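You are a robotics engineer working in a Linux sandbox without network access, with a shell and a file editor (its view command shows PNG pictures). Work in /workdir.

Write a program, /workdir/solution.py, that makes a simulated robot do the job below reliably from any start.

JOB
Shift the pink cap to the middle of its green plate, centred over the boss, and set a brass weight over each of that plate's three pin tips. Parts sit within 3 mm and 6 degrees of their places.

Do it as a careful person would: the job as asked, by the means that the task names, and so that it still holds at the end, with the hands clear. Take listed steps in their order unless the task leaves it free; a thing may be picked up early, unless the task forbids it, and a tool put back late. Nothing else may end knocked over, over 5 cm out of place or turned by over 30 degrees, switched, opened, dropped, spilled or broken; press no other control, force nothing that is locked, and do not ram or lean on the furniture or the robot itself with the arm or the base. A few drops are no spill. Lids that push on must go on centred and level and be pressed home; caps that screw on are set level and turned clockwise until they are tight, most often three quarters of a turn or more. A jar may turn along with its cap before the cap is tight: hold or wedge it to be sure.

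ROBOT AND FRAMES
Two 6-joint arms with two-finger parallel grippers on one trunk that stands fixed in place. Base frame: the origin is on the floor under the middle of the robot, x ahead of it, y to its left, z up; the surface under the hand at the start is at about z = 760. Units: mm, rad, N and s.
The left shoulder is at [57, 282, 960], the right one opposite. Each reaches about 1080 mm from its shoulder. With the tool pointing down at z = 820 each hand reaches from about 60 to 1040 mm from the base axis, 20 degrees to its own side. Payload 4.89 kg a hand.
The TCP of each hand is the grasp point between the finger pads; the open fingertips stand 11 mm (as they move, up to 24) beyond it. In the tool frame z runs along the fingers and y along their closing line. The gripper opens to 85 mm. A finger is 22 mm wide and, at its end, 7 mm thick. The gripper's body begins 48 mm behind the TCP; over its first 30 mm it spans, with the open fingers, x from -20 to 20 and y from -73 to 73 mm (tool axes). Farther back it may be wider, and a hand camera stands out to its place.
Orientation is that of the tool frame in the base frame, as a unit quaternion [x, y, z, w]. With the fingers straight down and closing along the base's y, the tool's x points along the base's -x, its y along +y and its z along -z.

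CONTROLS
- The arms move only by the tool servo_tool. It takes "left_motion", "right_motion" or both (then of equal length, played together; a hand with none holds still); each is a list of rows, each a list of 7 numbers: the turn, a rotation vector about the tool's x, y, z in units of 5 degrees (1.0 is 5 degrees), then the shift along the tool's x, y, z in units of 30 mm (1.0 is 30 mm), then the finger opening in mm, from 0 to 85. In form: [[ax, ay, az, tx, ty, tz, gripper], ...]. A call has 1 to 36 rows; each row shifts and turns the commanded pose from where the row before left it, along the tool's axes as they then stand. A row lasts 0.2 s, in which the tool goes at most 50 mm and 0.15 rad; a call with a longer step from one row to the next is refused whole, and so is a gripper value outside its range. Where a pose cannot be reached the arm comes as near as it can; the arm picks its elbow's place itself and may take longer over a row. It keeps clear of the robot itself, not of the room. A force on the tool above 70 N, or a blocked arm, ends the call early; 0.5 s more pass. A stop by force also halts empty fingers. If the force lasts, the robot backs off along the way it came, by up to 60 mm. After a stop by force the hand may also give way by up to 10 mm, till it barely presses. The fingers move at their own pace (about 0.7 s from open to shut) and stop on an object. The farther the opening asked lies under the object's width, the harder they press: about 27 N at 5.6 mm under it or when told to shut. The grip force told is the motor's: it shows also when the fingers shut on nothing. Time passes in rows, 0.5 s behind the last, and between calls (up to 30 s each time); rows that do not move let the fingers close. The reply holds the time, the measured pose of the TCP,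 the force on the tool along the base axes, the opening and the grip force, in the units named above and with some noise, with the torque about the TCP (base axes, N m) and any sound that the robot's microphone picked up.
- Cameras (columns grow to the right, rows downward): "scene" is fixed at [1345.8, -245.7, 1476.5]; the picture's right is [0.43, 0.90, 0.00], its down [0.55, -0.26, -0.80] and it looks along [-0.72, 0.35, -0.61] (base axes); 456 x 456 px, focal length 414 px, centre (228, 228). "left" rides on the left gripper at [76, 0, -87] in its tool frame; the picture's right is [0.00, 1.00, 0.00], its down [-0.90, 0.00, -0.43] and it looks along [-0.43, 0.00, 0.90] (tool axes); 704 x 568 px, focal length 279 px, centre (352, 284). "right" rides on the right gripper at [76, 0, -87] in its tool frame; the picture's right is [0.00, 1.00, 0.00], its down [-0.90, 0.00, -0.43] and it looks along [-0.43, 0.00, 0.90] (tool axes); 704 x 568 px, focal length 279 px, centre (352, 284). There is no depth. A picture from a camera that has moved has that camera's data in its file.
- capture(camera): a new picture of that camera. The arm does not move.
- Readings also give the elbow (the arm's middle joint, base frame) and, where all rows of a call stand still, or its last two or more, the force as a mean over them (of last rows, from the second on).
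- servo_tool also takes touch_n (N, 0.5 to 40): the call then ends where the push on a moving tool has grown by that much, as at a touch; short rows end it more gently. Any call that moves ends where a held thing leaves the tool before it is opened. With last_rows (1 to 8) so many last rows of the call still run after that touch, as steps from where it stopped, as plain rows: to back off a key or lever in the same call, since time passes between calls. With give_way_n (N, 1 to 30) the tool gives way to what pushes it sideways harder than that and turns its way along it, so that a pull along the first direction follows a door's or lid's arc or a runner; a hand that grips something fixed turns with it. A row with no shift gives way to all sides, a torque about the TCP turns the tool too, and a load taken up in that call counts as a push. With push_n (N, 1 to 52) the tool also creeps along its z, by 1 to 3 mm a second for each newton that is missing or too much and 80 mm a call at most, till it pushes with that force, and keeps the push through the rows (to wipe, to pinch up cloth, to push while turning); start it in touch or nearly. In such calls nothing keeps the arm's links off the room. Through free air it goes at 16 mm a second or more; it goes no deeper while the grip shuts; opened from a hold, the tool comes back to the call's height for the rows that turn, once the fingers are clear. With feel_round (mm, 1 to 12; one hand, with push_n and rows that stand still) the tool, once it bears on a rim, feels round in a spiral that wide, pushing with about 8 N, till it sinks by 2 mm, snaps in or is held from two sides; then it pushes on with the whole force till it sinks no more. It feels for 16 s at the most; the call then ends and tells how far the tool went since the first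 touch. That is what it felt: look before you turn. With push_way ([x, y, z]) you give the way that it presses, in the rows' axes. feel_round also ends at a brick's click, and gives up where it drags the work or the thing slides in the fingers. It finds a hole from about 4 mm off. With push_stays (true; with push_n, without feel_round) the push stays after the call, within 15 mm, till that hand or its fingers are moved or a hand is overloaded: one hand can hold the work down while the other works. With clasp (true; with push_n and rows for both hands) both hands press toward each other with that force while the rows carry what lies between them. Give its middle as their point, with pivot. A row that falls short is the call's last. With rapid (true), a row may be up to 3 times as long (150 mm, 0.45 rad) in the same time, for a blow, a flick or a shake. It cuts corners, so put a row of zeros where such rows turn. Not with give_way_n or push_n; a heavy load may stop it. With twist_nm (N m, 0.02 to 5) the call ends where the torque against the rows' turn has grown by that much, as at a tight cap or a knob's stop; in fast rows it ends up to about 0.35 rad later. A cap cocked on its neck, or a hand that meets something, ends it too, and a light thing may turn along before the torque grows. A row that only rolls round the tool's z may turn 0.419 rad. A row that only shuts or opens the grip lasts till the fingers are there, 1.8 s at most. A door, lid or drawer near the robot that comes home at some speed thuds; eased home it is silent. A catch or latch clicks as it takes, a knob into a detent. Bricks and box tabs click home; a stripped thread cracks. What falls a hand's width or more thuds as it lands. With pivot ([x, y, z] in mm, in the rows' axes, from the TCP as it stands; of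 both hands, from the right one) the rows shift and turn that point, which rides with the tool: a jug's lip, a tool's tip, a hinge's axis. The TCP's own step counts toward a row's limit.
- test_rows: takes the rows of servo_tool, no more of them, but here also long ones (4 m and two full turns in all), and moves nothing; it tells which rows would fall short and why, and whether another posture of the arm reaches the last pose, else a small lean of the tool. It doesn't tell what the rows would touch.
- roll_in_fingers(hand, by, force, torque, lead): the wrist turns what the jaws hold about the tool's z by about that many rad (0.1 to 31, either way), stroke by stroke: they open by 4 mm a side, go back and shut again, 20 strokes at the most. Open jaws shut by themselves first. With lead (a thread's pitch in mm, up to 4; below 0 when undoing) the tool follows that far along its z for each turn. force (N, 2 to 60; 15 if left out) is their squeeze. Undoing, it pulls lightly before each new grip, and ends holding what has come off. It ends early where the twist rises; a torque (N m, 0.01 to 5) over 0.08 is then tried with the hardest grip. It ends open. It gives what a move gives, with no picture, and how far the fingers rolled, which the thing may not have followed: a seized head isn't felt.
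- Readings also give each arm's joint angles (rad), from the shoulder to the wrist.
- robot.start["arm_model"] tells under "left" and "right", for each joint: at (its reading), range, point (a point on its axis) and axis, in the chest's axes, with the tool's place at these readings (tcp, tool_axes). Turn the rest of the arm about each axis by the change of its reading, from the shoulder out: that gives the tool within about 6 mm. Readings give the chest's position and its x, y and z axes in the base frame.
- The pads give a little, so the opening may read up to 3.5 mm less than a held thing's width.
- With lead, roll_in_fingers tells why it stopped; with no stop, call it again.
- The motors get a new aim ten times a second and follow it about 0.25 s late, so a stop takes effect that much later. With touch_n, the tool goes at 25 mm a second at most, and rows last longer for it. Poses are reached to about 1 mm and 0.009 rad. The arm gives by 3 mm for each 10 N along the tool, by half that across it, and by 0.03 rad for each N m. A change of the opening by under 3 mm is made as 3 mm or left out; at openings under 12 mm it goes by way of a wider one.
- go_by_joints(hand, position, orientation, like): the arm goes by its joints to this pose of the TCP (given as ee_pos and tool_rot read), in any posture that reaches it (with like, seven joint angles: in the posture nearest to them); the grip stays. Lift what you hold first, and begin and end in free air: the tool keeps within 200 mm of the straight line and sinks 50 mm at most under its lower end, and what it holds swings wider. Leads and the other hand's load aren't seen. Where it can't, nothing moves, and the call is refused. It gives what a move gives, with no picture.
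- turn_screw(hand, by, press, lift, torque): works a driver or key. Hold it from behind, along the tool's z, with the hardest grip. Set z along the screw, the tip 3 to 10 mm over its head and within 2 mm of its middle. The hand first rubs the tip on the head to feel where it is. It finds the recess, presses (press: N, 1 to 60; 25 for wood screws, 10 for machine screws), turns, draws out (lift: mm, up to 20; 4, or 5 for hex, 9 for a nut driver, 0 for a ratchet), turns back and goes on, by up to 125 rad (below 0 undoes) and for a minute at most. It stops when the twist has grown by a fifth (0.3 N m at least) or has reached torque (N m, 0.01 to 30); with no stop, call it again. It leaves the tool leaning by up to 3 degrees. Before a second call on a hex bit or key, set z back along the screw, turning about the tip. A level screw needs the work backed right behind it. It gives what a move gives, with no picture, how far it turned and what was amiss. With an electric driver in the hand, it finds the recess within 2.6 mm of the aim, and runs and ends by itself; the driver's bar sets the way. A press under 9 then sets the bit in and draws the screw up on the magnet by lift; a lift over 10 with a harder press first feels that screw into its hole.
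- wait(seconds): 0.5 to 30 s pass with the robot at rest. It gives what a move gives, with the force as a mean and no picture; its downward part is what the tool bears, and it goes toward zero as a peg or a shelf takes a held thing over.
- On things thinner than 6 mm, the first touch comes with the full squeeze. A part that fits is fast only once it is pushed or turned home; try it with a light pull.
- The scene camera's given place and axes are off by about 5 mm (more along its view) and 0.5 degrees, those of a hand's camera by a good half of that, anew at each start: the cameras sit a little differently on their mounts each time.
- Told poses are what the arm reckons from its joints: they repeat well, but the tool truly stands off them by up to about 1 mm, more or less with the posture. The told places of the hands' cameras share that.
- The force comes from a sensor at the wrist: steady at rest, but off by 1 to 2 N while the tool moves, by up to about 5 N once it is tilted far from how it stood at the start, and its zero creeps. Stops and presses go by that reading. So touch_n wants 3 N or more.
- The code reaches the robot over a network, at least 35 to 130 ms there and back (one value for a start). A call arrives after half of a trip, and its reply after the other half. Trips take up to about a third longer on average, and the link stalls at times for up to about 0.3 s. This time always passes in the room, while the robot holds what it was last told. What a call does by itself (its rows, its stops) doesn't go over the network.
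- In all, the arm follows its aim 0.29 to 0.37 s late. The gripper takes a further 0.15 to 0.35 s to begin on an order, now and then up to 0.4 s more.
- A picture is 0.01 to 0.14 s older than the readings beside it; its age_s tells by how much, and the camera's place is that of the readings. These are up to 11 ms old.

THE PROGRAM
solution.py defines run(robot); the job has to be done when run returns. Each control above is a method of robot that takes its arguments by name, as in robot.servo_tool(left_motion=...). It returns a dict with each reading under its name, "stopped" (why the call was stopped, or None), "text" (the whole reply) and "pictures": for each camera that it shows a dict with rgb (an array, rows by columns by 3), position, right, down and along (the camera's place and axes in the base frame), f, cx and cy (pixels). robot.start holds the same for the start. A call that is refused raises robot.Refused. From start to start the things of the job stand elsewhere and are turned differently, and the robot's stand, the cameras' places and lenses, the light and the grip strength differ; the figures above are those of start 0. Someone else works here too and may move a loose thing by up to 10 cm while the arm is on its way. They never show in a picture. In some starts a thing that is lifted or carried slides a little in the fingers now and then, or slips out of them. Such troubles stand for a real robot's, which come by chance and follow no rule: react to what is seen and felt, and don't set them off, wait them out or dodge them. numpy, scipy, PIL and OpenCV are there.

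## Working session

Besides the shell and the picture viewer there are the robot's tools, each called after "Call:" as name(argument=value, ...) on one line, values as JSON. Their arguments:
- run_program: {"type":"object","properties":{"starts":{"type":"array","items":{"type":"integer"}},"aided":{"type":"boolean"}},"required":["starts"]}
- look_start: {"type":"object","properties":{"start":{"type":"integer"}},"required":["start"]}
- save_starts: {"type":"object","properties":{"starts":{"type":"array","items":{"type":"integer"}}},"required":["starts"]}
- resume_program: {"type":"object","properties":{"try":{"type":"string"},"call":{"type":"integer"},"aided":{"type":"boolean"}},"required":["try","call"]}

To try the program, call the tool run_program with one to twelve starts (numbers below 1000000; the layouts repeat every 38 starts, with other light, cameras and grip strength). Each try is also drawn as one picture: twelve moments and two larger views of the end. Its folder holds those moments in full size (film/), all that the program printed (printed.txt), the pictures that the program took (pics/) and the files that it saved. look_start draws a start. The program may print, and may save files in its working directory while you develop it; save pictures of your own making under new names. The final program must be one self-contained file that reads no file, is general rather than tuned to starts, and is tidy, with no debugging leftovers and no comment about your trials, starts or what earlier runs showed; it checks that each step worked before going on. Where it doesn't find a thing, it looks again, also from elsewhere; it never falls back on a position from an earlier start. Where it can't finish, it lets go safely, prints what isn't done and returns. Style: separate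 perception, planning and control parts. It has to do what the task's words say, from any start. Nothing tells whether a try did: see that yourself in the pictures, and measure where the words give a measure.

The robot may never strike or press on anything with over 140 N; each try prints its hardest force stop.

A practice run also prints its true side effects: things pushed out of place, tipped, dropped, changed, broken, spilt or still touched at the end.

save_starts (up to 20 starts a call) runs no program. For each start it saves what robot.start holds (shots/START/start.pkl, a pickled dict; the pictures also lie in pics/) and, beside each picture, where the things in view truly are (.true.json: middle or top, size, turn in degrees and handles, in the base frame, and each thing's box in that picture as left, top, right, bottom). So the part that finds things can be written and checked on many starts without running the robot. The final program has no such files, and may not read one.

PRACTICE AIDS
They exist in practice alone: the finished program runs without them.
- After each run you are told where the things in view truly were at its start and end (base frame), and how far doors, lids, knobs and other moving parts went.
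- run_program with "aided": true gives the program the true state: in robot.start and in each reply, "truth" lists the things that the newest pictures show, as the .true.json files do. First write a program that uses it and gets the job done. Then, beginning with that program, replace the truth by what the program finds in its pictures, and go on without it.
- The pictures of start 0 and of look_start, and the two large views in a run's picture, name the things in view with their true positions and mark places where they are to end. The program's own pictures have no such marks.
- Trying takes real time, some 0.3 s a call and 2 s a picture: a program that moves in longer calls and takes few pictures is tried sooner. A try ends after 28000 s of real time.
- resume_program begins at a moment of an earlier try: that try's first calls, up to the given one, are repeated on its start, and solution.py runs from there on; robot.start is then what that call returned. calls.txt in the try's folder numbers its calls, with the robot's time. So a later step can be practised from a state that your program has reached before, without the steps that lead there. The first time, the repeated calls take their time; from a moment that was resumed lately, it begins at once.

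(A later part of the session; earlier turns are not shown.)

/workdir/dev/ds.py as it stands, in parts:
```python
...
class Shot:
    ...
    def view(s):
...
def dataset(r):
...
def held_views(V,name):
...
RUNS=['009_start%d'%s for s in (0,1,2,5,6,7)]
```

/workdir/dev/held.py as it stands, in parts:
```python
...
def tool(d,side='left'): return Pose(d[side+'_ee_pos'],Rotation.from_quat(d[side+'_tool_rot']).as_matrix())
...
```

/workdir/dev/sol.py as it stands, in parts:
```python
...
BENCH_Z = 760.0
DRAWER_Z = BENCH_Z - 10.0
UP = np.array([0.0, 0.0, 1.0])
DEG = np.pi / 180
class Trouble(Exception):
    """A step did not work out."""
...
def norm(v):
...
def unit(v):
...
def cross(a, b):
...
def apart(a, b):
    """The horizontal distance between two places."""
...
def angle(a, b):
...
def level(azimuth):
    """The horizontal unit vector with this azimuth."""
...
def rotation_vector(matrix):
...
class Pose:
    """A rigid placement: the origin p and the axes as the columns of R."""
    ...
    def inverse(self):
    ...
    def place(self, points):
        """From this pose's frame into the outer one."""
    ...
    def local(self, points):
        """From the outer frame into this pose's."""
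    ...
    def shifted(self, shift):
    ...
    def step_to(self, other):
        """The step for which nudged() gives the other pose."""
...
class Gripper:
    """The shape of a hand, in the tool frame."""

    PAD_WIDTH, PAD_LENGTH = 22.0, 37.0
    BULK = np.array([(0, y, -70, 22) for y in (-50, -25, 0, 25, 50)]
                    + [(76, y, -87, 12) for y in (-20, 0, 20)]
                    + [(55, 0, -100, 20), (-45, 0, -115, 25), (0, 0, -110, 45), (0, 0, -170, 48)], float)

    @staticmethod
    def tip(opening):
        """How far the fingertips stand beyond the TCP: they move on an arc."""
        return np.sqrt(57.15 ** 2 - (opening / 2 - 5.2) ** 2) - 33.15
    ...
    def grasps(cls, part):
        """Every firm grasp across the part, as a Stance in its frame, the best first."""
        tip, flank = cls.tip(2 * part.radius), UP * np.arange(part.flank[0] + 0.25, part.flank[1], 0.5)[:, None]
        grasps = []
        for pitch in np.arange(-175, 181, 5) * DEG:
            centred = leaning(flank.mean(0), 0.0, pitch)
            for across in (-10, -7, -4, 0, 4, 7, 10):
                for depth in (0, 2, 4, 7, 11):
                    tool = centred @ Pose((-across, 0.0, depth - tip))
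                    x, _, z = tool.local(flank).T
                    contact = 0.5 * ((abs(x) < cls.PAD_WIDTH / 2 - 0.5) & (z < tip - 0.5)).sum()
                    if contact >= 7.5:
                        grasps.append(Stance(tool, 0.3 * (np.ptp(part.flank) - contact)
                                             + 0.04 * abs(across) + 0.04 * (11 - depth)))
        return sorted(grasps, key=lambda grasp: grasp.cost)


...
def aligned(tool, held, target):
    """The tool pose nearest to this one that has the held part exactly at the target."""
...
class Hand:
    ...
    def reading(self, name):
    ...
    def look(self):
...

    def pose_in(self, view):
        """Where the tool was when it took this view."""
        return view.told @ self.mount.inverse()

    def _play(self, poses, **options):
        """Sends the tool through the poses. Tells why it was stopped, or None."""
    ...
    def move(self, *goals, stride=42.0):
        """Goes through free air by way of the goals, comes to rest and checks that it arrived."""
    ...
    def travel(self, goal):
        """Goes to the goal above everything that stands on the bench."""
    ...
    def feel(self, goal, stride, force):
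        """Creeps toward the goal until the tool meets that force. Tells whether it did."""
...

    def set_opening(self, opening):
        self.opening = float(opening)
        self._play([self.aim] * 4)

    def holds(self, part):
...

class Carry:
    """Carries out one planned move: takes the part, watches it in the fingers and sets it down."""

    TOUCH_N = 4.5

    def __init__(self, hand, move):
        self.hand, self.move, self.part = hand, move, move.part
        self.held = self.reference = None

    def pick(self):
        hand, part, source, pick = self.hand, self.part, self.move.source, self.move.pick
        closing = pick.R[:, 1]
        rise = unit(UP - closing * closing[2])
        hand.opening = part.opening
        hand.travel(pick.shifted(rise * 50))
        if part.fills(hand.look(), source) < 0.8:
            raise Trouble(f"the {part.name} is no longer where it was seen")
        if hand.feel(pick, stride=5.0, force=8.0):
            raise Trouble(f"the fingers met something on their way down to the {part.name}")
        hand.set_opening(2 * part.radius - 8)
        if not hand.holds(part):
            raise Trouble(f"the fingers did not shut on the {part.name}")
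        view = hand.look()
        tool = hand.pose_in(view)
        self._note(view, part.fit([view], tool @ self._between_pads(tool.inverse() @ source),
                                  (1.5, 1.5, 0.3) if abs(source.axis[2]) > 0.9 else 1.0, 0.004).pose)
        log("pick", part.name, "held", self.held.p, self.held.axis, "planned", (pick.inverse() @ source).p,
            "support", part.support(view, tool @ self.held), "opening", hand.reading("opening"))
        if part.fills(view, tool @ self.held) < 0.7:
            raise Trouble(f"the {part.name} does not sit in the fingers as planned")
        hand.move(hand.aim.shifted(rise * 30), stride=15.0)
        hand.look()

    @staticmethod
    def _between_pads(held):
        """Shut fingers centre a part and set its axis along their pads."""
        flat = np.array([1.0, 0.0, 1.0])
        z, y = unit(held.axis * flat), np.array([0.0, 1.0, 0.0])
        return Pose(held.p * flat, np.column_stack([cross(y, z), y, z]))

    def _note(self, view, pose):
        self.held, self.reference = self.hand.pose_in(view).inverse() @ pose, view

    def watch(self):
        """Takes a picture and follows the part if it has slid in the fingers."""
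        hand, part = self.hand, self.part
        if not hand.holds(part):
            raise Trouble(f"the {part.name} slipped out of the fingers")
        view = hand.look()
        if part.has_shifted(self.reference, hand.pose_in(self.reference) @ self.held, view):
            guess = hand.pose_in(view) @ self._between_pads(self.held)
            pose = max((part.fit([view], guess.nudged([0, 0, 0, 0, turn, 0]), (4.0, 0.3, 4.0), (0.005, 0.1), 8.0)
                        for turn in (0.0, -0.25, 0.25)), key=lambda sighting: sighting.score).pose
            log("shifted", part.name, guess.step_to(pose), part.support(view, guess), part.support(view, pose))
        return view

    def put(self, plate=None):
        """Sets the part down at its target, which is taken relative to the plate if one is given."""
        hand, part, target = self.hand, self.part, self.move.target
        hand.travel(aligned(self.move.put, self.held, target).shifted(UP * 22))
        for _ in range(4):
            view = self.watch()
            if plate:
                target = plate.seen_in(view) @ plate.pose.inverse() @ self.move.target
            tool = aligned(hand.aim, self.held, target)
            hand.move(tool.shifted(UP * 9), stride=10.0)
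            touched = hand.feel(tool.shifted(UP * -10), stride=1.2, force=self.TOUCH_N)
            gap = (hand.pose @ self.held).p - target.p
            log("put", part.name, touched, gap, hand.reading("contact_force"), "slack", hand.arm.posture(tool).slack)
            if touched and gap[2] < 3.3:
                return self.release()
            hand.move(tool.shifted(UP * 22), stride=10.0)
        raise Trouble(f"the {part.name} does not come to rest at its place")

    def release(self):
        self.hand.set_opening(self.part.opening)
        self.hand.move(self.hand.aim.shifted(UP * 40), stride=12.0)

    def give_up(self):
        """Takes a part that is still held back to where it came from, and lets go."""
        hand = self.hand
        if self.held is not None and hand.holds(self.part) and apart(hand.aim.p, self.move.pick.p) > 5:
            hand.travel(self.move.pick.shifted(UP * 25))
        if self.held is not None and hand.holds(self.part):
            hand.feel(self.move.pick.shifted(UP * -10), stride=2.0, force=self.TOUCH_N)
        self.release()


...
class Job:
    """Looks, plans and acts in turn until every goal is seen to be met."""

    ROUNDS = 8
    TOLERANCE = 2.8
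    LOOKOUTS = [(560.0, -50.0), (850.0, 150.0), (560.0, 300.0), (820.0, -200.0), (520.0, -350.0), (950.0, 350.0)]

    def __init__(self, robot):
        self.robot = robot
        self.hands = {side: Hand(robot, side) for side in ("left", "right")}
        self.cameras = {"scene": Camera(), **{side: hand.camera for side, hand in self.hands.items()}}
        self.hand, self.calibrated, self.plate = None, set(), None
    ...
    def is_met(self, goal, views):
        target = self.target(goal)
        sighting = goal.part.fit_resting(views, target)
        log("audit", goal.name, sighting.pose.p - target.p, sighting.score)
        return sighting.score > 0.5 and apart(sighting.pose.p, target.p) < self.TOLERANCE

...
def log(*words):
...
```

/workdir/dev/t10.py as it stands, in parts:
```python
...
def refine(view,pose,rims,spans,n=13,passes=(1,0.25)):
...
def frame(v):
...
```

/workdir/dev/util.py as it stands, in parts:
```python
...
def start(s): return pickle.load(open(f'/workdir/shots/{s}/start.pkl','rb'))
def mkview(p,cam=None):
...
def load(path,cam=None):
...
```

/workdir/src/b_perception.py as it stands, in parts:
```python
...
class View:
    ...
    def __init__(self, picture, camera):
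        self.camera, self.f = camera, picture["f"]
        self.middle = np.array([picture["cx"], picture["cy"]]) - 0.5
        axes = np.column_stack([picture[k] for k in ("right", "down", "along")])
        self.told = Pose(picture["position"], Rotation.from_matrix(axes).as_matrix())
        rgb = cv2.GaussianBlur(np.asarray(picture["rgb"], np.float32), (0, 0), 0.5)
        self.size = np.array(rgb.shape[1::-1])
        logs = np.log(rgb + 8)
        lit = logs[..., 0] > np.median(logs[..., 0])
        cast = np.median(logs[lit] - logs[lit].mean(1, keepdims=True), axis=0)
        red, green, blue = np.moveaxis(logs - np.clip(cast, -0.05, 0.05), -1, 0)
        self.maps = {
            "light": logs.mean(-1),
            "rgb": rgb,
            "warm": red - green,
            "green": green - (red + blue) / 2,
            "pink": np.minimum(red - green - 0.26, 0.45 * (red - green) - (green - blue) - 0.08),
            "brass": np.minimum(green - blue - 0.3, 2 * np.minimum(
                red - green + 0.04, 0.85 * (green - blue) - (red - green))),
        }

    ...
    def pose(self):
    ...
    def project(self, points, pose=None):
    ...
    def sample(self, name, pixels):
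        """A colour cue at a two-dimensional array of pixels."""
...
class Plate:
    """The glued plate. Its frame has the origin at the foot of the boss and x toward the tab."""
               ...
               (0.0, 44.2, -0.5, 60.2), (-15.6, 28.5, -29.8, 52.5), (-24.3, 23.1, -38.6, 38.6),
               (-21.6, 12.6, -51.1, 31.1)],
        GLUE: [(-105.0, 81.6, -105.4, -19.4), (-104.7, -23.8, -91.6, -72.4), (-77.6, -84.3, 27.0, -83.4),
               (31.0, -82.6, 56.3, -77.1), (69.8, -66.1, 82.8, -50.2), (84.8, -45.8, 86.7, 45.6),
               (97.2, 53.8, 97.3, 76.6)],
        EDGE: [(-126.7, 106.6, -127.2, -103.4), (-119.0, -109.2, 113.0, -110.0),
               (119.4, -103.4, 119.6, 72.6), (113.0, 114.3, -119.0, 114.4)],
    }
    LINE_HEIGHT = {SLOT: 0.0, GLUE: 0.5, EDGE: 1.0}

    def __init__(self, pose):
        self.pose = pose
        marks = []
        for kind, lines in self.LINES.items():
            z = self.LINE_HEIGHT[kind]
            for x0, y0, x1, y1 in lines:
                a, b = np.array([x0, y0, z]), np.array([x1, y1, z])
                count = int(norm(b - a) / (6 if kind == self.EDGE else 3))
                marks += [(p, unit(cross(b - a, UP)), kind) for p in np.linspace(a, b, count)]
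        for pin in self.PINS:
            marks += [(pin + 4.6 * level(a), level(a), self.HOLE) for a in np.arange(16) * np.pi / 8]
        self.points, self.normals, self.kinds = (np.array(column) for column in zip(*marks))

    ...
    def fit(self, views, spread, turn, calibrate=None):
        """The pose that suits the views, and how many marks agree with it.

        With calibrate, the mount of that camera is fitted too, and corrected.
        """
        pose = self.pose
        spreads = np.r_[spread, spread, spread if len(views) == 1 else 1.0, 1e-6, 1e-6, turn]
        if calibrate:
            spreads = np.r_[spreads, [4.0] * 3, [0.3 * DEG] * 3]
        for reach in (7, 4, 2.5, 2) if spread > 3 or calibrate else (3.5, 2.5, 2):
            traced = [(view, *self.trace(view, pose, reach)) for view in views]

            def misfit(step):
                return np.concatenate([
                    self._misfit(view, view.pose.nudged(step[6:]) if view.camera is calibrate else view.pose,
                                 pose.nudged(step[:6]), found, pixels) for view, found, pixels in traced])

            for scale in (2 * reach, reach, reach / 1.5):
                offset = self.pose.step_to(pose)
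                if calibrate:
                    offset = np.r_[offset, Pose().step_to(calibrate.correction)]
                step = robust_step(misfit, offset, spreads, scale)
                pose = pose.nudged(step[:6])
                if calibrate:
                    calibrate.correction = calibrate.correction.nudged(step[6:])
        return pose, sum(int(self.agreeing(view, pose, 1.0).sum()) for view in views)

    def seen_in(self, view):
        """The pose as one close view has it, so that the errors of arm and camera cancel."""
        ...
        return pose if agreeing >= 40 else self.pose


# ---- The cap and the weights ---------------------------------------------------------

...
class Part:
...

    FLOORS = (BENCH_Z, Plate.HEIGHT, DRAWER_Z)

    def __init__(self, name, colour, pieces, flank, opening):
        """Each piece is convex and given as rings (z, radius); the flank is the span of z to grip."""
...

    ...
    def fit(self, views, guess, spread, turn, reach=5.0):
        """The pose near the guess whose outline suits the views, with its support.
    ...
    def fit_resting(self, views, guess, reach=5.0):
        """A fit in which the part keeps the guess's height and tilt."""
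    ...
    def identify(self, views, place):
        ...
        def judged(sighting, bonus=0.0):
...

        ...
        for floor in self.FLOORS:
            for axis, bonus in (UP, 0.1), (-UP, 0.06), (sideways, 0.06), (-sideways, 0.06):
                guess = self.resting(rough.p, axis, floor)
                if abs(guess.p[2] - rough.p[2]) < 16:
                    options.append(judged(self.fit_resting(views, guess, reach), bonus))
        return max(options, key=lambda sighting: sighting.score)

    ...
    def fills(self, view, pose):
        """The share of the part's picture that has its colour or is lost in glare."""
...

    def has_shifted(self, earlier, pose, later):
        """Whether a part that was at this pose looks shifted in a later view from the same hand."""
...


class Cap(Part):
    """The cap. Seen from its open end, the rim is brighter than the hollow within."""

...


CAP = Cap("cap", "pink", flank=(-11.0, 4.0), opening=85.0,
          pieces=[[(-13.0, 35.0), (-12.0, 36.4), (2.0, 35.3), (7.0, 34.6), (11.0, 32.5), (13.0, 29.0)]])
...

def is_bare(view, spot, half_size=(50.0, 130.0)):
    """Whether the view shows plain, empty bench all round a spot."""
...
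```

```bash
cd /workdir/dev; cat > t14.py <<'EOF'
from ds import *
from t10 import refine,frame
ALL=[v for r in RUNS for v in dataset(r)]
W=[v for v in held_views(ALL,'brass weight') if v.tool.p[2]<830]
def sc(rims): return np.mean([refine(v,frame(v),rims,(2,2,0,0,0,0),n=11,passes=(1,.25))[1] for v in W])
for a in (10.4,10.6,10.8,11,11.2): print('a',a,round(sc([(15,a,(90,45))]),3))
for b in (11.6,11.8,12,12.2):
    print('b',b,[round(sc([(15,10.8,(90,45)),(zb,b,(45,0))]),3) for zb in (12.6,13,13.4,13.8,14.2)])
print([ (zc,round(sc([(15,10.8,(90,45)),(13.7,11.9,(45,0)),(zc,11.9,(0,))]),3)) for zc in (-7,-6.5,-6,-5.5,-5,-4.5,-4,-3.5)])
EOF
python t14.py | sed 's/np.float32//g;s/np.float64//g'
```

```text
a 10.4 0.618
a 10.6 0.678
a 10.8 0.686
a 11 0.673
a 11.2 0.652
b 11.6 [(0.619), (0.618), (0.614), (0.613), (0.613)]
b 11.8 [(0.629), (0.628), (0.627), (0.627), (0.627)]
b 12 [(0.642), (0.646), (0.646), (0.643), (0.634)]
b 12.2 [(0.643), (0.644), (0.641), (0.631), (0.616)]
[(-7, (0.627)), (-6.5, (0.628)), (-6, (0.627)), (-5.5, (0.623)), (-5, (0.619)), (-4.5, (0.615)), (-4, (0.611)), (-3.5, (0.609))]
```

```bash
cd /workdir/dev; cat > t15.py <<'EOF'
from ds import *
from t10 import frame
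ALL=[v for r in RUNS for v in dataset(r)]
W=held_views(ALL,'brass weight')
CRE=[(15.0,10.8,(90,45)),(13.5,12.0,(45,0)),(-6.3,12.0,(0,))]
def follow(view,guess,spread,g0=.15,sm=2.0,lam=.004,mode=0):
    c=level(np.arange(60)*np.pi/30); eye=guess.local(view.pose.p); P=[];T=[]
    for z,r,slopes in CRE:
        p=c*r+UP*z; vis=np.max([((c*np.cos(a*DEG)+UP*np.sin(a*DEG))*(eye-p)).sum(1) for a in slopes],0)>5
        P.append(p[vis]);T.append(np.cross(UP,c)[vis])
    P=guess.place(np.concatenate(P)); T=np.concatenate(T)@guess.R.T
    at=view.project(P); way=view.project(P+.1*T)-at; N=way[:,::-1]*[1,-1]/np.linalg.norm(way,axis=1)[:,None]
    across=np.arange(-80,81)*0.25
    prof=view.sample('rgb',at[:,None]+across[:,None]*N[:,None])
    g=np.linalg.norm(gaussian_filter1d(prof,sm,axis=1,order=1),axis=2)*4
    g=g/(gaussian_filter1d(prof.max(2),6.0,axis=1)+25)
    if mode==0: g=g/(g+g0)
    if mode==1: g=g/(g+g0); g=g-gaussian_filter1d(g,8,axis=1)
    if mode==2: g=g/(gaussian_filter1d(g,8,axis=1)+g0)*.3
    spread=np.array(spread); best=np.zeros(3)
    for share in (3,.6,.15):
        grid=best+np.stack(np.meshgrid(*[np.linspace(-1,1,13)]*3),-1).reshape(-1,3)*spread*share
        d=((view.project(P+grid[:,None])-at)*N).sum(-1)
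        s=g[np.arange(len(P)),np.clip(np.rint(d*4).astype(int)+80,0,160)].mean(1)-lam*((grid/spread)**2).sum(1)
        best=grid[s.argmax()]
    return guess.shifted(best),s.max()
def run(show=False,**kw):
    E=[];S=[]
    for v in W:
        f=frame(v)
        if v.tool.p[2]<800:
            p,s=follow(v,f.shifted([.8,-.8,0]),(1.5,1.5,.3),**kw); ref=v.tool.inverse()@p; tref=v.tool.local(v.true)
            if show: print(v.name,round(np.degrees(np.arcsin(v.tool.R[2,0]))),f.local(p.p),round(s,2))
        else:
            g=v.tool@ref; p,s=follow(v,g,(.8,.8,2.5),**kw); d=f.R.T@(p.p-g.p); td=f.R.T@(v.true-v.tool.place(tref))
            if show: print('     ',v.name,d,round(s,2),'true',td)
            if v.name[5] in '1567' or v.tool.p[2]<830: E.append(d)
            else: S.append(d-td)
    return np.sqrt((np.array(E)**2).mean(0)),abs(np.array(E)).max(0),np.sqrt((np.array(S)**2).mean(0))
for kw in [dict(),dict(g0=.07),dict(g0=.3),dict(sm=1.2),dict(lam=.008),dict(mode=1),dict(mode=1,g0=.07),dict(mode=2,g0=.03),dict(mode=2,g0=.03,lam=.008)]: print(kw,*run(**kw))
EOF
python t15.py
```

```text
{} [0.39 0.4  0.52] [1.02 0.87 1.31] [0.63 1.41 0.41]
{'g0': 0.07} [0.39 0.41 0.52] [1.02 0.97 1.  ] [0.64 1.41 0.39]
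{'g0': 0.3} [0.44 0.41 0.53] [1.09 0.87 1.75] [0.63 1.45 0.57]
{'sm': 1.2} [0.38 0.39 0.53] [1.02 0.81 1.25] [0.63 1.42 0.62]
{'lam': 0.008} [0.35 0.41 0.47] [1.   0.91 1.  ] [0.59 1.43 0.43]
{'mode': 1} [0.42 0.44 0.59] [1.   0.98 1.94] [0.6  1.42 0.68]
{'mode': 1, 'g0': 0.07} [0.4  0.44 0.5 ] [0.98 1.06 1.06] [0.58 1.42 0.75]
{'mode': 2, 'g0': 0.03} [0.47 0.43 0.62] [1.13 0.98 2.  ] [0.63 1.43 0.59]
{'mode': 2, 'g0': 0.03, 'lam': 0.008} [0.45 0.43 0.56] [1.13 0.96 1.88] [0.61 1.43 0.53]
```

```bash
cd /workdir/dev; python - <<'EOF'
s=open('t15.py').read()
s=s.replace("CRE=[","""M={}
for v in W:
    k=v.name[5]
    if k not in M: st=start(int(k)); M[k]=tool(st).inverse()@mkview(st['pictures']['left']).told
    v.read=v.tool; v.tool=v.told@M[k].inverse()
print([v.read.step_to(v.tool)[:3] for v in W[:12]])
CRE=[""")
s=s[:s.index('for kw in')]+"""
for kw in [dict(),dict(g0=.07),dict(lam=.008),dict(g0=.1,lam=.006),dict(mode=1,g0=.07)]: print(kw,*run(**kw))
run(True,g0=.1,lam=.006)
"""
open('t15.py','w').write(s)
EOF
python t15.py | sed 's/array//g'
```

```text
[([-0.43, -0.31, -0.55]), ([-0.47,  0.01, -0.58]), ([-0.48, -0.91, -0.27]), ([ 0.36, -0.93,  0.4 ]), ([ 0.33, -0.94,  0.91]), ([-0.88, -0.87, -0.38]), ([-1.26, -0.35, -0.07]), ([-1.49, -0.43,  0.03]), ([-1.41, -0.93,  0.04]), ([-1.26,  0.15,  0.21]), ([-1.22,  0.4 ,  0.11]), ([-1.44, -0.38, -0.36])]
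{} [0.22 0.12 0.48] [0.55 0.39 1.44] [0.64 1.42 0.49]
{'g0': 0.07} [0.23 0.1  0.54] [0.56 0.23 1.5 ] [0.66 1.41 0.48]
{'lam': 0.008} [0.19 0.1  0.45] [0.47 0.23 1.19] [0.61 1.42 0.51]
{'g0': 0.1, 'lam': 0.006} [0.21 0.1  0.54] [0.52 0.23 2.  ] [0.65 1.41 0.4 ]
{'mode': 1, 'g0': 0.07} [0.22 0.14 0.65] [0.52 0.3  2.  ] [0.59 1.41 1.11]
start0:113 50 [0.99 0.27 0.  ] 0.64
      start0:115 [ 0.18 -0.09 -0.38] 0.67 true [ 0.12 -0.18  0.41]
      start0:118 [ 0.37 -0.19 -1.19] 0.64 true [ 0.23 -0.25 -1.48]
start0:138 40 [-0.8  -0.31 -0.02] 0.66
      start0:140 [-0.07  0.01 -0.25] 0.7 true [-0.61 -0.03  0.2 ]
      start0:144 [0.02 0.08 0.19] 0.72 true [-1.99 -0.91  0.  ]
start0:163 0 [ 2.38  0.18 -0.11] 0.55
      start0:165 [-0.11 -0.15  0.  ] 0.6 true [-0.09  0.13 -0.  ]
      start0:167 [ 0.01 -0.1  -0.19] 0.61 true [-0.09  0.73  0.81]
start1:054 15 [ 0.22 -0.02  0.11] 0.69
      start1:056 [ 0.07 -0.05 -0.06] 0.73 true [ 0.05 -0.16 -0.3 ]
      start1:059 [ 0.1  -0.03 -0.25] 0.71 true [-0.12  0.68  0.38]
start1:080 10 [ 0.29 -0.66 -0.09] 0.69
      start1:083 [-0.18  0.01  0.25] 0.72 true [-0.63  0.08  0.42]
      start1:085 [-0.06  0.06  0.12] 0.72 true [-0.26  0.19  0.09]
start1:111 0 [ 0.57 -0.04  0.11] 0.69
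      start1:113 [-0.46 -0.03  0.56] 0.7 true [-0.13 -0.05  0.51]
      start1:115 [-0.46 -0.02  0.56] 0.72 true [-0.5   0.71  0.69]
start2:131 55 [ 1.31 -0.34  0.01] 0.72
start2:145 55 [ 0.62  0.66 -0.14] 0.74
      start2:147 [ 0.23 -0.01  0.94] 0.76 true [-0.5   0.55  0.09]
start2:161 55 [ 0.47  0.6  -0.2 ] 0.72
      start2:163 [-0.01  0.07 -0.06] 0.77 true [-0.21 -0.38  0.32]
      start2:166 [ 0.35 -0.06 -2.38] 0.75 true [-0.18  2.01 -2.18]
      start2:170 [ 0.23 -0.08 -2.31] 0.75 true [ 0.11  1.55 -2.38]
      start2:174 [ 0.36 -0.03 -2.38] 0.75 true [-0.11  1.62 -1.84]
      start2:179 [ 0.34 -0.04 -2.31] 0.75 true [ 0.24  1.57 -1.95]
start2:197 55 [ 0.67 -0.2   0.  ] 0.73
      start2:199 [ 0.07 -0.03  0.19] 0.78 true [-0.53  0.05  0.8 ]
      start2:201 [ 0.38 -0.16 -2.44] 0.73 true [ 0.39  1.01 -2.66]
      start2:206 [ 0.36 -0.17 -2.38] 0.74 true [ 0.56  1.57 -2.76]
      start2:210 [ 0.27 -0.22 -2.69] 0.74 true [ 0.28  1.06 -2.86]
      start2:214 [ 0.37 -0.18 -2.44] 0.74 true [ 0.63  1.16 -2.5 ]
start5:054 45 [ 0.03 -0.62  0.  ] 0.72
      start5:056 [ 0.01 -0.04 -0.12] 0.73 true [-0.04 -0.11  0.21]
      start5:059 [0.02 0.07 0.62] 0.74 true [0.29 0.81 0.86]
start5:080 30 [ 0.23 -0.78 -0.1 ] 0.66
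      start5:083 [ 0.08  0.01 -0.38] 0.69 true [ 0.04 -0.33 -0.  ]
      start5:085 [ 0.09 -0.23 -0.31] 0.72 true [-0.11  0.28  0.66]
start6:054 35 [ 0.41 -1.64 -0.14] 0.77
start6:069 35 [ 0.15 -1.01 -0.09] 0.8
start6:084 35 [ 0.37 -1.3  -0.11] 0.79
      start6:086 [ 0.1  -0.01 -0.75] 0.82 true [ 0.06  0.   -0.2 ]
      start6:089 [ 0.01  0.04 -0.12] 0.83 true [0.03 1.11 0.31]
start6:114 20 [ 1.52 -1.75  0.02] 0.62
      start6:116 [ 0.52 -0.21 -2.  ] 0.67 true [-0.15 -0.1   0.6 ]
      start6:118 [-0.17 -0.21 -0.06] 0.66 true [1.05 0.34 0.46]
start6:138 0 [ 1.99 -1.17 -0.02] 0.65
      start6:141 [-0.03 -0.16 -0.06] 0.69 true [ 0.84 -0.37  0.09]
      start6:143 [ 0.17 -0.08 -0.31] 0.74 true [ 0.53  0.66 -0.38]
start7:053 25 [ 0.26 -0.74 -0.08] 0.73
      start7:055 [ 0.04 -0.01  0.38] 0.74 true [ 0.28  0.64 -0.2 ]
      start7:058 [-0.12 -0.01  0.56] 0.73 true [-0.39  0.53  0.08]
start7:079 20 [ 0.5  -0.25 -0.12] 0.62
      start7:082 [ 0.15 -0.18 -0.25] 0.68 true [-0.07  0.05  0.71]
      start7:085 [-0.14 -0.12  0.44] 0.64 true [-0.47  0.52  0.03]
start7:110 0 [ 0.73 -1.4   0.25] 0.7
      start7:112 [-0.52  0.05  0.5 ] 0.72 true [-0.35 -0.61  0.47]
      start7:115 [ 0.04  0.04 -0.25] 0.76 true [-0.52 -0.55 -0.17]
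```

```bash
cd /workdir/dev; cat ../runs/009_start0/pics/163_left.json; echo; python - <<'EOF'
from ds import *
np.set_printoptions(precision=4)
R=pickle.load(open('/workdir/runs/009_start0/rec.pkl','rb'))
st=start(0); print(st['left_ee_pos'],st['left_tool_rot'],{k:v for k,v in st['pictures']['left'].items() if k!='rgb'})
last=None
for n,d,p in R:
    if n!='capture': last=d; continue
    if 'left' not in p: continue
    p=p['left']; axes=np.column_stack([p[k] for k in ("right","down","along")]); told=Pose(p['position'],Rotation.from_matrix(axes).as_matrix())
    m=tool(last).inverse()@told
    if last['clock']>200: print(round(last['clock']),m.p,rotation_vector(m.R),last['left_tool_rot'])
print(p)
EOF
```

```text
{"position": [595.8, -61.9, 880.5], "right": [-0.8673, -0.4977, 0.0061], "down": [-0.4463, 0.783, 0.4334], "along": [-0.2204, 0.3731, -0.9012], "f": 278.9, "cx": 352.0, "cy": 284.0, "age_s": 0.034}
[590.9, 273.5, 1058.3] [0.0, 1.0, 0.0, 0.0] {'position': array([ 513.9,  274.3, 1145.6]), 'right': array([0.0008, 1.    , 0.0002]), 'down': array([ 0.9022, -0.0008,  0.4313]), 'along': array([ 0.4313, -0.0002, -0.9022]), 'f': 278.9, 'cx': 352.0, 'cy': 284.0, 'age_s': 0.028}
200 [ 77.2563  -0.2121 -86.4642] [-0.3494 -0.3487  1.5429] [0.41, 0.845, 0.148, -0.309]
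210 [ 75.9491   0.0089 -87.8305] [-0.3477 -0.3488  1.5436] [0.903, -0.259, 0.328, 0.096]
221 [ 75.7279   0.3446 -87.6315] [-0.3488 -0.3487  1.5429] [0.926, -0.271, 0.252, 0.072]
224 [ 75.3822  -0.2135 -87.7862] [-0.3471 -0.3492  1.5427] [0.927, -0.271, 0.251, 0.071]
227 [ 76.2381   0.2795 -87.6444] [-0.349  -0.3499  1.5422] [0.846, -0.465, 0.231, 0.121]
230 [ 75.7913   0.1829 -87.6111] [-0.3491 -0.3497  1.5431] [0.848, -0.464, 0.225, 0.125]
234 [ 75.4461   0.2718 -87.3411] [-0.3473 -0.3501  1.5428] [0.866, -0.501, -0.003, 0.002]
240 [ 75.656    0.5087 -87.4402] [-0.3486 -0.3495  1.5433] [0.866, -0.501, -0.003, 0.002]
242 [ 75.4331   0.495  -87.3396] [-0.3481 -0.3501  1.5431] [0.866, -0.501, -0.003, 0.002]
246 [ 75.3954  -0.1    -87.4268] [-0.3473 -0.3487  1.5424] [0.939, -0.343, -0.003, 0.0]
258 [ 75.8421   0.3179 -87.8492] [-0.3463 -0.3508  1.5427] [0.915, -0.308, 0.244, 0.086]
261 [ 75.7584   0.0903 -87.8364] [-0.346  -0.3491  1.543 ] [0.916, -0.307, 0.244, 0.083]
None
```

```bash
cd /workdir; grep -n -B3 -A2 "did not shut" runs/008_start1/printed.txt | cut -c1-210; ls runs/008_start1/pics | grep png | awk -F_ '$1>430 && $1<460' | tr '\n' ' '
```

```text
101-audit a weight over the far corner pin [-0.85  0.32  0.09] 0.74
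102-inspect weight [545.11 -31.07 772.  ] [546.46 -28.66 784.  ] [546.17 -27.65 775.14] [-0. -0.  1.] 0.79
103-move left 1.15 [978.75 296.56 818.08] [-0.  0.  1.] pick [548.52 -31.74 793.27] [ 0.09 -0.15 -0.98] [ 0.49 -0.85  0.17] put [982.72 294.03 836.21] [ 0.15 -0.09 -0.98] [ 0.83 -0.53  0.17]
104:Trying again: the fingers did not shut on the weight.
105-inspect weight [546.17 -27.65 775.14] [547.8   26.36 776.  ] [548.41  29.05 774.11] [ 0.15 -0.99 -0.07] 0.82
106-move left 5.73 [978.75 296.56 818.08] [-0.  0.  1.] pick [551.71   9.65 792.31] [-0.13  0.74 -0.66] [ 0.09 -0.65 -0.75] put [963.05 308.16 836.45] [ 0.57 -0.42 -0.71] [ 0.57 -0.42  0.71]
432_left.png 435_left.png 441_left.png 443_left.png 445_left.png 448_left.png 450_left.png 456_left.png 458_left.png 
```

```bash
cd /workdir; python dev/pics.py 008_start1:443,445,448,450; python - <<'EOF'
import cv2
im=cv2.imread('/tmp/a.png'); cv2.imwrite('/tmp/a.png',cv2.resize(im,None,fx=.8,fy=.8,interpolation=cv2.INTER_AREA))
EOF
```

```text
(no output)
```

View /tmp/a.png

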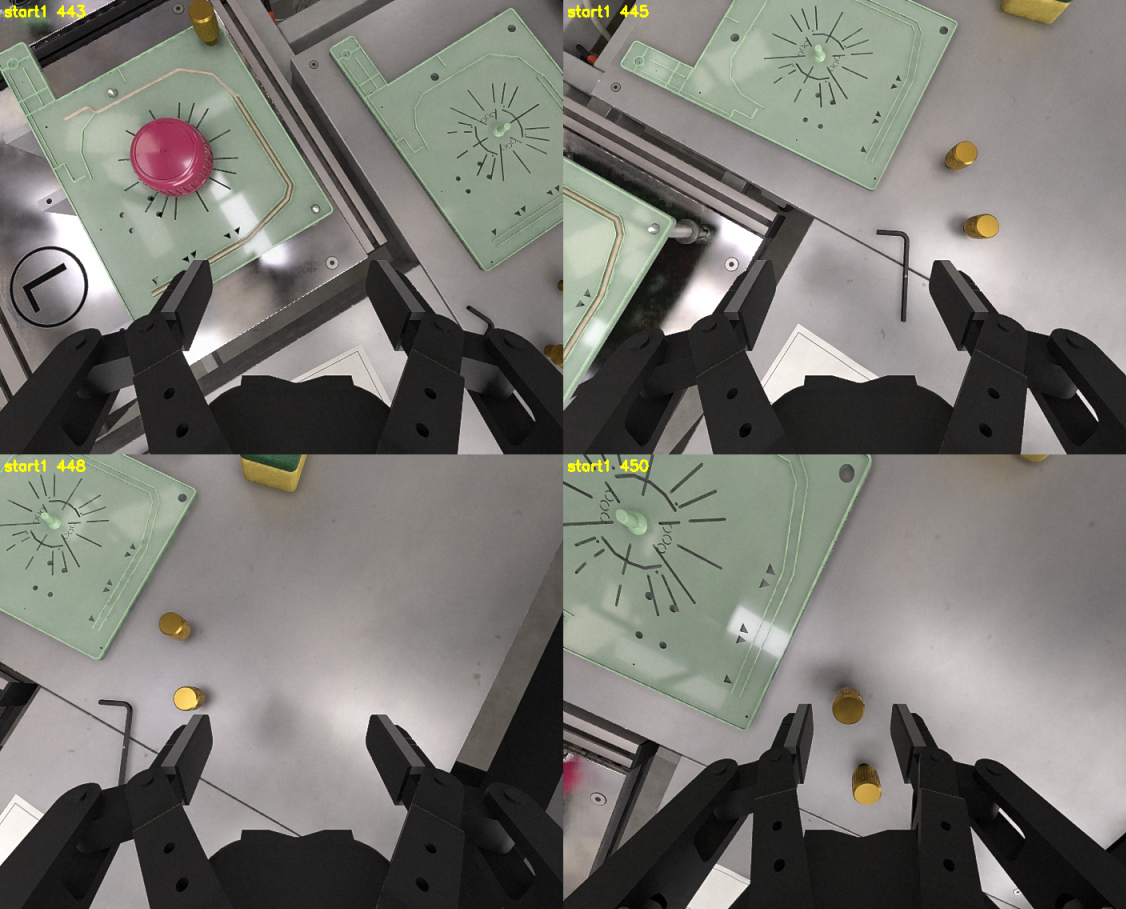

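```bash
cd /workdir; cat > dev/edit.py <<'EOF'
def sub(f,a,b):
    f='/workdir/src/'+f; s=open(f).read(); assert s.count(a)==1,(s.count(a),a); open(f,'w').write(s.replace(a,b))
def between(f,a,b,new):
    f='/workdir/src/'+f; s=open(f).read(); i=s.index(a); j=s.index(b,i) if b else len(s); open(f,'w').write(s[:i]+new+s[j:])
EOF
cd dev; python - <<'EOF'
from edit import *
P='b_perception.py'
sub(P,'LINE_HEIGHT = {SLOT: 0.0, GLUE: 0.5, EDGE: 1.0}','LINE_HEIGHT = {SLOT: 0.7, GLUE: 1.2, EDGE: 1.7}')
sub(P,'(pin + 4.6 * level(a), level(a), self.HOLE)','(pin + 4.6 * level(a) + 0.7 * UP, level(a), self.HOLE)')
between(P,'    def seen_in(self, view):','# ---- The cap and','''    def seen_in(self, *views):
        """The pose as these close views have it, so that the errors of arm and camera cancel."""
        pose, agreeing = self.fit(views, spread=0.5, turn=0.1 * DEG)
        return pose if agreeing >= 40 else self.pose


''')
sub(P,'spreads = np.r_[spread, spread, spread if len(views) == 1 else 1.0, 1e-6, 1e-6, turn]','spreads = np.r_[spread, spread, 1.0 if calibrate else spread, 1e-6, 1e-6, turn]')
between(P,'    def has_shifted(','class Cap(Part):','''    def follow(self, view, guess, beside, upward):
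        """The exact pose in a close view, for a guess that may be off by about so much."""
        return self.fit([view], guess, max(beside, upward), 0.02 * upward).pose


''')
between(P,'CAP = Cap(','def is_bare','''class Weight(Part):
    """A weight. From close by its side mirrors the room, so there it is known by its creases."""

    RESTING_BONUS = 0.15
    CREASES = [(15.0, 10.8, (90, 45)), (13.5, 12.0, (45, 0)), (-6.3, 12.0, (0, -90))]

    def creases(self, view, pose):
        """Points on the creases in sight, and the normals of the creases in the picture.

        A crease is a ring (z, radius) between two faces whose normals rise by the given degrees.
        """
        circle, eye = level(np.arange(60) * np.pi / 30), pose.local(view.pose.p)
        points, ways = [], []
        for z, radius, rises in self.CREASES:
            ring = circle * radius + UP * z
            facing = [((circle * np.cos(rise * DEG) + UP * np.sin(rise * DEG)) * (eye - ring)).sum(1) for rise in rises]
            in_sight = np.max(facing, 0) > 5
            points.append(ring[in_sight])
            ways.append(np.cross(UP, circle[in_sight]))
        points, ways = np.concatenate(points), np.concatenate(ways)
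        along = view.project(pose.place(points + 0.1 * ways)) - view.project(pose.place(points))
        return pose.place(points), along[:, ::-1] * [1, -1] / np.linalg.norm(along, axis=1, keepdims=True)

    def follow(self, view, guess, beside, upward):
        points, normals = self.creases(view, guess)
        step, reach, pixels = 0.25, 80, view.project(points)
        lines = view.sample("rgb", pixels[:, None] + step * np.arange(-reach, reach + 1)[:, None] * normals[:, None])
        slope = np.linalg.norm(gaussian_filter1d(lines, 0.5 / step, axis=1, order=1), axis=2) / step
        contrast = slope / (gaussian_filter1d(lines.max(2), 1.5 / step, axis=1) + 25)
        strength = contrast / (contrast + 0.13)
        spread, best = np.array([beside, beside, upward]), np.zeros(3)
        cube = np.stack(np.meshgrid(*[np.linspace(-1, 1, 13)] * 3), -1).reshape(-1, 3)
        for share in 3.0, 0.6, 0.15:
            shifts = best + cube * spread * share
            across = ((view.project(points + shifts[:, None]) - pixels) * normals).sum(-1)
            at = np.clip(np.rint(across / step).astype(int) + reach, 0, 2 * reach)
            scores = strength[np.arange(len(points)), at].mean(1) - 0.007 * ((shifts / spread) ** 2).sum(1)
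            best = shifts[scores.argmax()]
        return guess.shifted(best)


CAP = Cap("cap", "pink", flank=(-11.0, 4.0), opening=85.0,
          pieces=[[(-13.0, 35.0), (-12.0, 36.4), (2.0, 35.3), (7.0, 34.6), (11.0, 32.5), (13.0, 29.0)]])
WEIGHT = Weight("weight", "brass", flank=(-4.5, 13.5), opening=46.0,
                pieces=[[(-6.0, 11.0), (-5.0, 11.9), (13.7, 11.9), (15.0, 10.8)], [(-15.0, 7.2), (-6.0, 7.2)]])


''')
sub(P,'''    FLOORS = (BENCH_Z, Plate.HEIGHT, DRAWER_Z)
''','''    FLOORS = (BENCH_Z, Plate.HEIGHT, DRAWER_Z)
    RESTING_BONUS = 0.06
''')
sub(P,'''            for axis, bonus in (UP, 0.1), (-UP, 0.06), (sideways, 0.06), (-sideways, 0.06):
''','''            for axis in UP, -UP, sideways, -sideways:
''')
sub(P,'''                    options.append(judged(self.fit_resting(views, guess, reach), bonus))
''','''                    bonus = self.RESTING_BONUS + 0.04 * (axis is UP)
                    options.append(judged(self.fit_resting(views, guess, reach), bonus))
''')
C='c_planning.py'
sub(C,'''                    contact = 0.5 * ((abs(x) < cls.PAD_WIDTH / 2 - 0.5) & (z < tip - 0.5)).sum()
''','''                    contact = 0.5 * ((abs(x) < cls.PAD_WIDTH / 2 - cls.MARGIN) & (z < tip - 1.0)).sum()
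''')
sub(C,'PAD_WIDTH, PAD_LENGTH = 22.0, 37.0','PAD_WIDTH, MARGIN = 22.0, 3.0')
sub(C,'for across in (-10, -7, -4, 0, 4, 7, 10):','for across in (-8, -6, -4, -2, 0, 2, 4, 6, 8):')
sub(C,'+ 0.04 * abs(across)','+ 0.015 * across ** 2')
D='d_control.py'
sub(D,'''    def pose_in(self, view):
        """Where the tool was when it took this view."""
        return view.told @ self.mount.inverse()

''','')
sub(D,'''    def set_opening(self, opening):''','''    def bear_down(self, force, **options):
        """Pushes straight down with that force, and stays where it gets."""
        self._play([self.aim] * 4, push_n=force, push_way=(-UP @ self.aim.R).tolist(), **options)
        self.aim = self.pose

    def set_opening(self, opening):''')
between(D,'class Carry:',None,'''class Carry:
    """Carries out one planned move: takes the part, watches it in the fingers and sets it down."""

    TOUCH_N, BEAR_N = 4.5, 7.0
    HOVER = 20.0

    def __init__(self, hand, move):
        self.hand, self.move, self.part = hand, move, move.part
        self.seen = None

    @property
    def held(self):
        """The part's pose in the tool frame."""
        return self.hand.mount @ self.seen

    def pick(self):
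        hand, part, pick = self.hand, self.part, self.move.pick
        closing = pick.R[:, 1]
        rise = unit(UP - closing * closing[2])
        hand.opening = part.opening
        hand.travel(pick.shifted(rise * 45))
        view = hand.look()
        if part.fills(view, self.move.source) < 0.8:
            raise Trouble(f"the {part.name} is no longer where it was seen")
        source = part.follow(view, self.move.source, 1.5, 0.3)
        if hand.feel(pick.shifted((source.p - self.move.source.p) * [1, 1, 0]), stride=5.0, force=8.0):
            raise Trouble(f"the fingers met something on their way down to the {part.name}")
        hand.set_opening(2 * part.radius - 8)
        if not hand.holds(part):
            raise Trouble(f"the fingers did not shut on the {part.name}")
        view = hand.look()
        pose = part.follow(view, hand.pose @ self._between_pads(hand.pose.inverse() @ source), 1.5, 0.4)
        self.seen = view.told.inverse() @ pose
        log("pick", part.name, source.p - self.move.source.p, "held", self.held.p, "planned", (pick.inverse() @ self.move.source).p, hand.reading("opening"), hand.reading("finger_force"))
        if part.fills(view, pose) < 0.6:
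            raise Trouble(f"the {part.name} does not sit in the fingers as planned")
        hand.move(hand.aim.shifted(rise * 30), stride=15.0)

    @staticmethod
    def _between_pads(held):
        """Shut fingers centre a part and set its axis along their pads."""
        flat = np.array([1.0, 0.0, 1.0])
        z, y = unit(held.axis * flat), np.array([0.0, 1.0, 0.0])
        return Pose(held.p * flat, np.column_stack([cross(y, z), y, z]))

    def watch(self):
        """Takes a picture and follows the part, which may have slid. Gives the view and the pose."""
        if not self.hand.holds(self.part):
            raise Trouble(f"the {self.part.name} slipped out of the fingers")
        view = self.hand.look()
        guess = view.told @ self.seen
        pose = self.part.follow(view, guess, 0.9, 2.5)
        log("slid", pose.p - guess.p, angle(pose.axis, guess.axis) / DEG)
        self.seen = view.told.inverse() @ pose
        return view, pose

    def put(self, plate=None):
        """Sets the part down at its target, which is taken relative to the plate if one is given."""
        hand, part, target = self.hand, self.part, self.move.target
        hand.travel(aligned(self.move.put, self.held, target).shifted(UP * self.HOVER))
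        view, pose = self.watch()
        if angle(pose.axis, target.axis) > 12 * DEG:
            raise Trouble(f"the {part.name} has turned in the fingers")
        if plate:
            target = plate.seen_in(view) @ plate.pose.inverse() @ target
        tool, held = aligned(hand.aim, hand.aim.inverse() @ pose, target), hand.pose.inverse() @ pose

        def gap():
            return (hand.pose @ held).p[2] - target.p[2]

        hand.move(tool.shifted(UP * 9), stride=10.0)
        self.experiment(tool, gap) if plate and part is WEIGHT else None
        if not hand.feel(tool.shifted(UP * -10), stride=1.2, force=self.TOUCH_N) or not hand.holds(part):
            raise Trouble(f"the {part.name} does not come to rest at its place")
        log("put", part.name, gap())
        self.release()

    def experiment(self, tool, gap):
        hand = self.hand
        for off in ([0, 0], [2, 0], [0, 3], [-3.5, 0], [0, -5], [0, 0]):
            t = tool.shifted(np.r_[off, 0])
            hand.move(t.shifted(UP * 9), stride=10.0)
            touched = hand.feel(t.shifted(UP * -10), stride=1.2, force=self.TOUCH_N)
            g0 = gap()
            hand.bear_down(self.BEAR_N)
            g1, f1, t1 = gap(), hand.reading("contact_force"), hand.readings["clock"]
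            hand.bear_down(9.0, feel_round=5.0)
            log("exp", off, touched, g0, g1, f1, "round", gap(), (hand.pose.p - tool.p)[:2], hand.readings["clock"] - t1, hand.readings["stopped"], [k + str(v) for k, v in hand.readings.items() if "felt" in k or "feel" in k or "sank" in k])
            if off == [0, 3]: print(hand.readings["text"][:900])
            hand.move(hand.aim.shifted(UP * 12), stride=10.0)
        hand.move(tool.shifted(UP * 9), stride=10.0)
        self.watch()

    def release(self):
        self.hand.set_opening(self.part.opening)
        self.hand.move(self.hand.aim.shifted(UP * 40), stride=12.0)

    def give_up(self):
        """Takes a part that is still held back to where it came from, and lets go."""
        hand = self.hand
        if self.seen and hand.holds(self.part) and apart(hand.aim.p, self.move.pick.p) > 8:
            hand.travel(self.move.pick.shifted(UP * 25))
        if self.seen and hand.holds(self.part):
            hand.feel(hand.aim.shifted(UP * (self.move.pick.p[2] - 10 - hand.aim.p[2])), stride=2.0, force=self.TOUCH_N)
        self.release()


''')
J='e_job.py'
sub(J,'''        target = self.target(goal)
        sighting = goal.part.fit_resting''','''        target = self.plate.seen_in(*views) @ self.plate.pose.inverse() @ self.target(goal)
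        sighting = goal.part.fit_resting''')
EOF
cd ..; head -3 src/e_job.py; tail -5 src/d_control.py; sed -i 's/ROUNDS = 8/ROUNDS = 3/' src/e_job.py; sh dev/build.sh; cat dev/sol.py dev/hook.py > solution.py; cd dev; python t9.py 0 2 8 13 15 24 4 | cut -c1-170
```

```text
# ======================================================================================
# The job
# ======================================================================================
        if self.seen and hand.holds(self.part):
            hand.feel(hand.aim.shifted(UP * (self.move.pick.p[2] - 10 - hand.aim.p[2])), stride=2.0, force=self.TOUCH_N)
        self.release()


[2354, 2648]
0 [0. 0. 0.] [881.0, 155.0, 817.0] 1
   cap left 5.3 [0. 0. 1.] (-40, 15) (-32, 15) [-5.09  0.    9.35] [ 2.12 -1.32 10.35] slack 35 1.3
   weight left 2.9 [0. 0. 1.] (-52, 50) (-28, 50) [-5.45  0.   19.5 ] [-10.1    5.37  16.71] slack 27 0.3
   weight left 1.8 [0. 0. 1.] (-88, 40) (-32, 40) [-4.89  0.   20.05] [-7.75  4.84 18.51] slack 27 0.2
   weight left 0.8 [0. 0. 1.] (-60, 0) (-40, 0) [ 0.    0.   17.11] [ 0.    0.   17.11] slack 62 0.4
2 [  0. -50.   0.] [872.0, 162.0, 817.0] 1
   cap left 5.3 [0. 0. 1.] (-40, 15) (-28, 15) [-5.09  0.    9.35] [ 2.21 -1.17 10.35] slack 25 1.1
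   weight left 4.3 [0. 0. 1.] (-64, 50) (-28, 50) [-5.45  0.   19.5 ] [-10.1    5.37  16.71] slack 13 0.5
   weight left 2.1 [0. 0. 1.] (-72, 40) (-20, 40) [-4.89  0.   20.05] [-8.59  3.13 18.51] slack 26 0.3
   weight left 0.8 [0. 0. 1.] (-68, 0) (-44, 0) [ 0.    0.   17.11] [ 0.    0.   17.11] slack 44 0.4
8 [   0. -150.    0.] [861.0, 49.0, 816.0] 2
   cap left 6.7 [0. 0. 1.] (-48, 25) (-44, 25) [-6.52  0.    9.56] [ 1.34 -1.3  11.42] slack 26 1.1
   weight right 9.9 [0. 0. 1.] (76, 55) (32, 55) [-3.69 -0.   24.19] [-15.01  -9.38  16.89] slack 2 0.5
   weight left 3.9 [0. 0. 1.] (-80, 50) (-28, 50) [-5.45  0.   19.5 ] [-10.1    5.37  16.71] slack 18 0.5
   weight left 1.4 [0. 0. 1.] (-72, 15) (-48, 15) [-3.16  0.   20.95] [-1.58  1.76 21.06] slack 63 0.4
13 [   0. -100.    0.] [789.0, -37.0, 771.0] 172
   cap left 2.3 [0. 1. 0.] (-40, 45) (-90, -45) [-6.47  0.   10.21] [  0.   -11.8    2.64] slack 236 0.6
   cap left 7.4 [0. 0. 1.] (-90, 55) (-144, -35) [5.99 0.   9.86] [-0.61 -0.44 11.52] slack 26 0.7
   weight left 7.2 [0. 0. 1.] (-72, 55) (-32, 55) [-5.69  0.   22.19] [-12.65   7.9   17.38] slack 3 0.5
   weight left 2.4 [0. 0. 1.] (-56, 45) (-24, 45) [-5.18  0.   19.79] [-9.44  4.2  17.66] slack 25 0.3
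   weight left 0.9 [0. 0. 1.] (-72, 0) (-48, 0) [ 2.    0.   17.11] [-1.34  1.49 17.11] slack 25 0.3
15 [   0. -100.    0.] [756.0, 116.0, 773.0] 165
   cap left 2.2 [0. 1. 0.] (-44, 35) (-90, -55) [-6.01  0.   10.6 ] [  0.   -12.13   1.16] slack 207 0.6
   cap left 7.4 [0. 0. 1.] (-90, 55) (-144, -35) [5.99 0.   9.86] [-0.61 -0.44 11.52] slack 26 0.6
   weight left 7.2 [0. 0. 1.] (-76, 55) (-32, 55) [-5.69  0.   22.19] [-12.65   7.9   17.38] slack 3 0.5
   weight left 2.0 [0. 0. 1.] (-76, 45) (-24, 45) [-5.18  0.   19.79] [-9.44  4.2  17.66] slack 25 0.2
   weight left 0.9 [0. 0. 1.] (-72, 0) (-48, 0) [ 2.    0.   17.11] [-1.34  1.49 17.11] slack 25 0.4
24 [50.  0.  0.] [910.0, 254.0, 816.0] 2
   cap left 6.7 [0. 0. 1.] (-32, 25) (-20, 25) [-6.52  0.    9.56] [ 1.76 -0.64 11.42] slack 25 0.8
   weight left 0.7 [0. 0. 1.] (-60, -10) (-40, -10) [ 0.78  0.   17.04] [ 1.68 -1.41 16.91] slack 315 0.9
   weight left 0.6 [0. 0. 1.] (-36, 15) (-36, 15) [-1.16  0.   16.95] [-2.64  1.92 16.68] slack 427 1.0
   weight left 0.6 [0. 0. 1.] (-36, 15) (-36, 15) [-1.16  0.   16.95] [-2.64  1.92 16.68] slack 427 1.1
   weight left 6.0 [0. 0. 1.] (-56, 50) (-16, 50) [-5.45  0.   19.5 ] [-10.99   3.15  16.71] slack 5 0.6
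   weight left 1.1 [0. 0. 1.] (-60, 5) (-40, 5) [-4.39  0.   17.09] [ 2.21 -1.86 17.41] slack 32 0.4
4 [  50. -100.    0.] [921.0, 164.0, 817.0] 2
   cap left 6.6 [0. 0. 1.] (-40, 35) (-40, 35) [-5.99  0.    9.86] [-0.57  0.48 11.52] slack 25 0.8
   weight left 0.7 [0. 0. 1.] (-64, -15) (-52, -15) [ 3.16  0.   16.95] [ 0.82 -1.05 17.19] slack 253 1.3
   weight left 0.6 [0. 0. 1.] (-52, -15) (-52, -15) [ 1.16  0.   16.95] [ 2.01 -2.57 16.68] slack 252 1.0
   weight left 0.6 [0. 0. 1.] (-52, -15) (-52, -15) [ 1.16  0.   16.95] [ 2.01 -2.57 16.68] slack 252 1.0
   weight left 0.7 [0. 0. 1.] (-64, 15) (-44, 15) [-3.16  0.   16.95] [-0.96  0.92 17.19] slack 382 1.1
   weight left 0.6 [0. 0. 1.] (-52, -15) (-52, -15) [ 1.16  0.   16.95] [ 2.01 -2.57 16.68] slack 252 1.1
   weight left 0.6 [0. 0. 1.] (-52, -15) (-52, -15) [ 1.16  0.   16.95] [ 2.01 -2.57 16.68] slack 252 1.1
   weight left 1.4 [0. 0. 1.] (-60, 15) (-44, 15) [-1.16 -0.   20.95] [-3.09  2.99 20.54] slack 41 0.4
```

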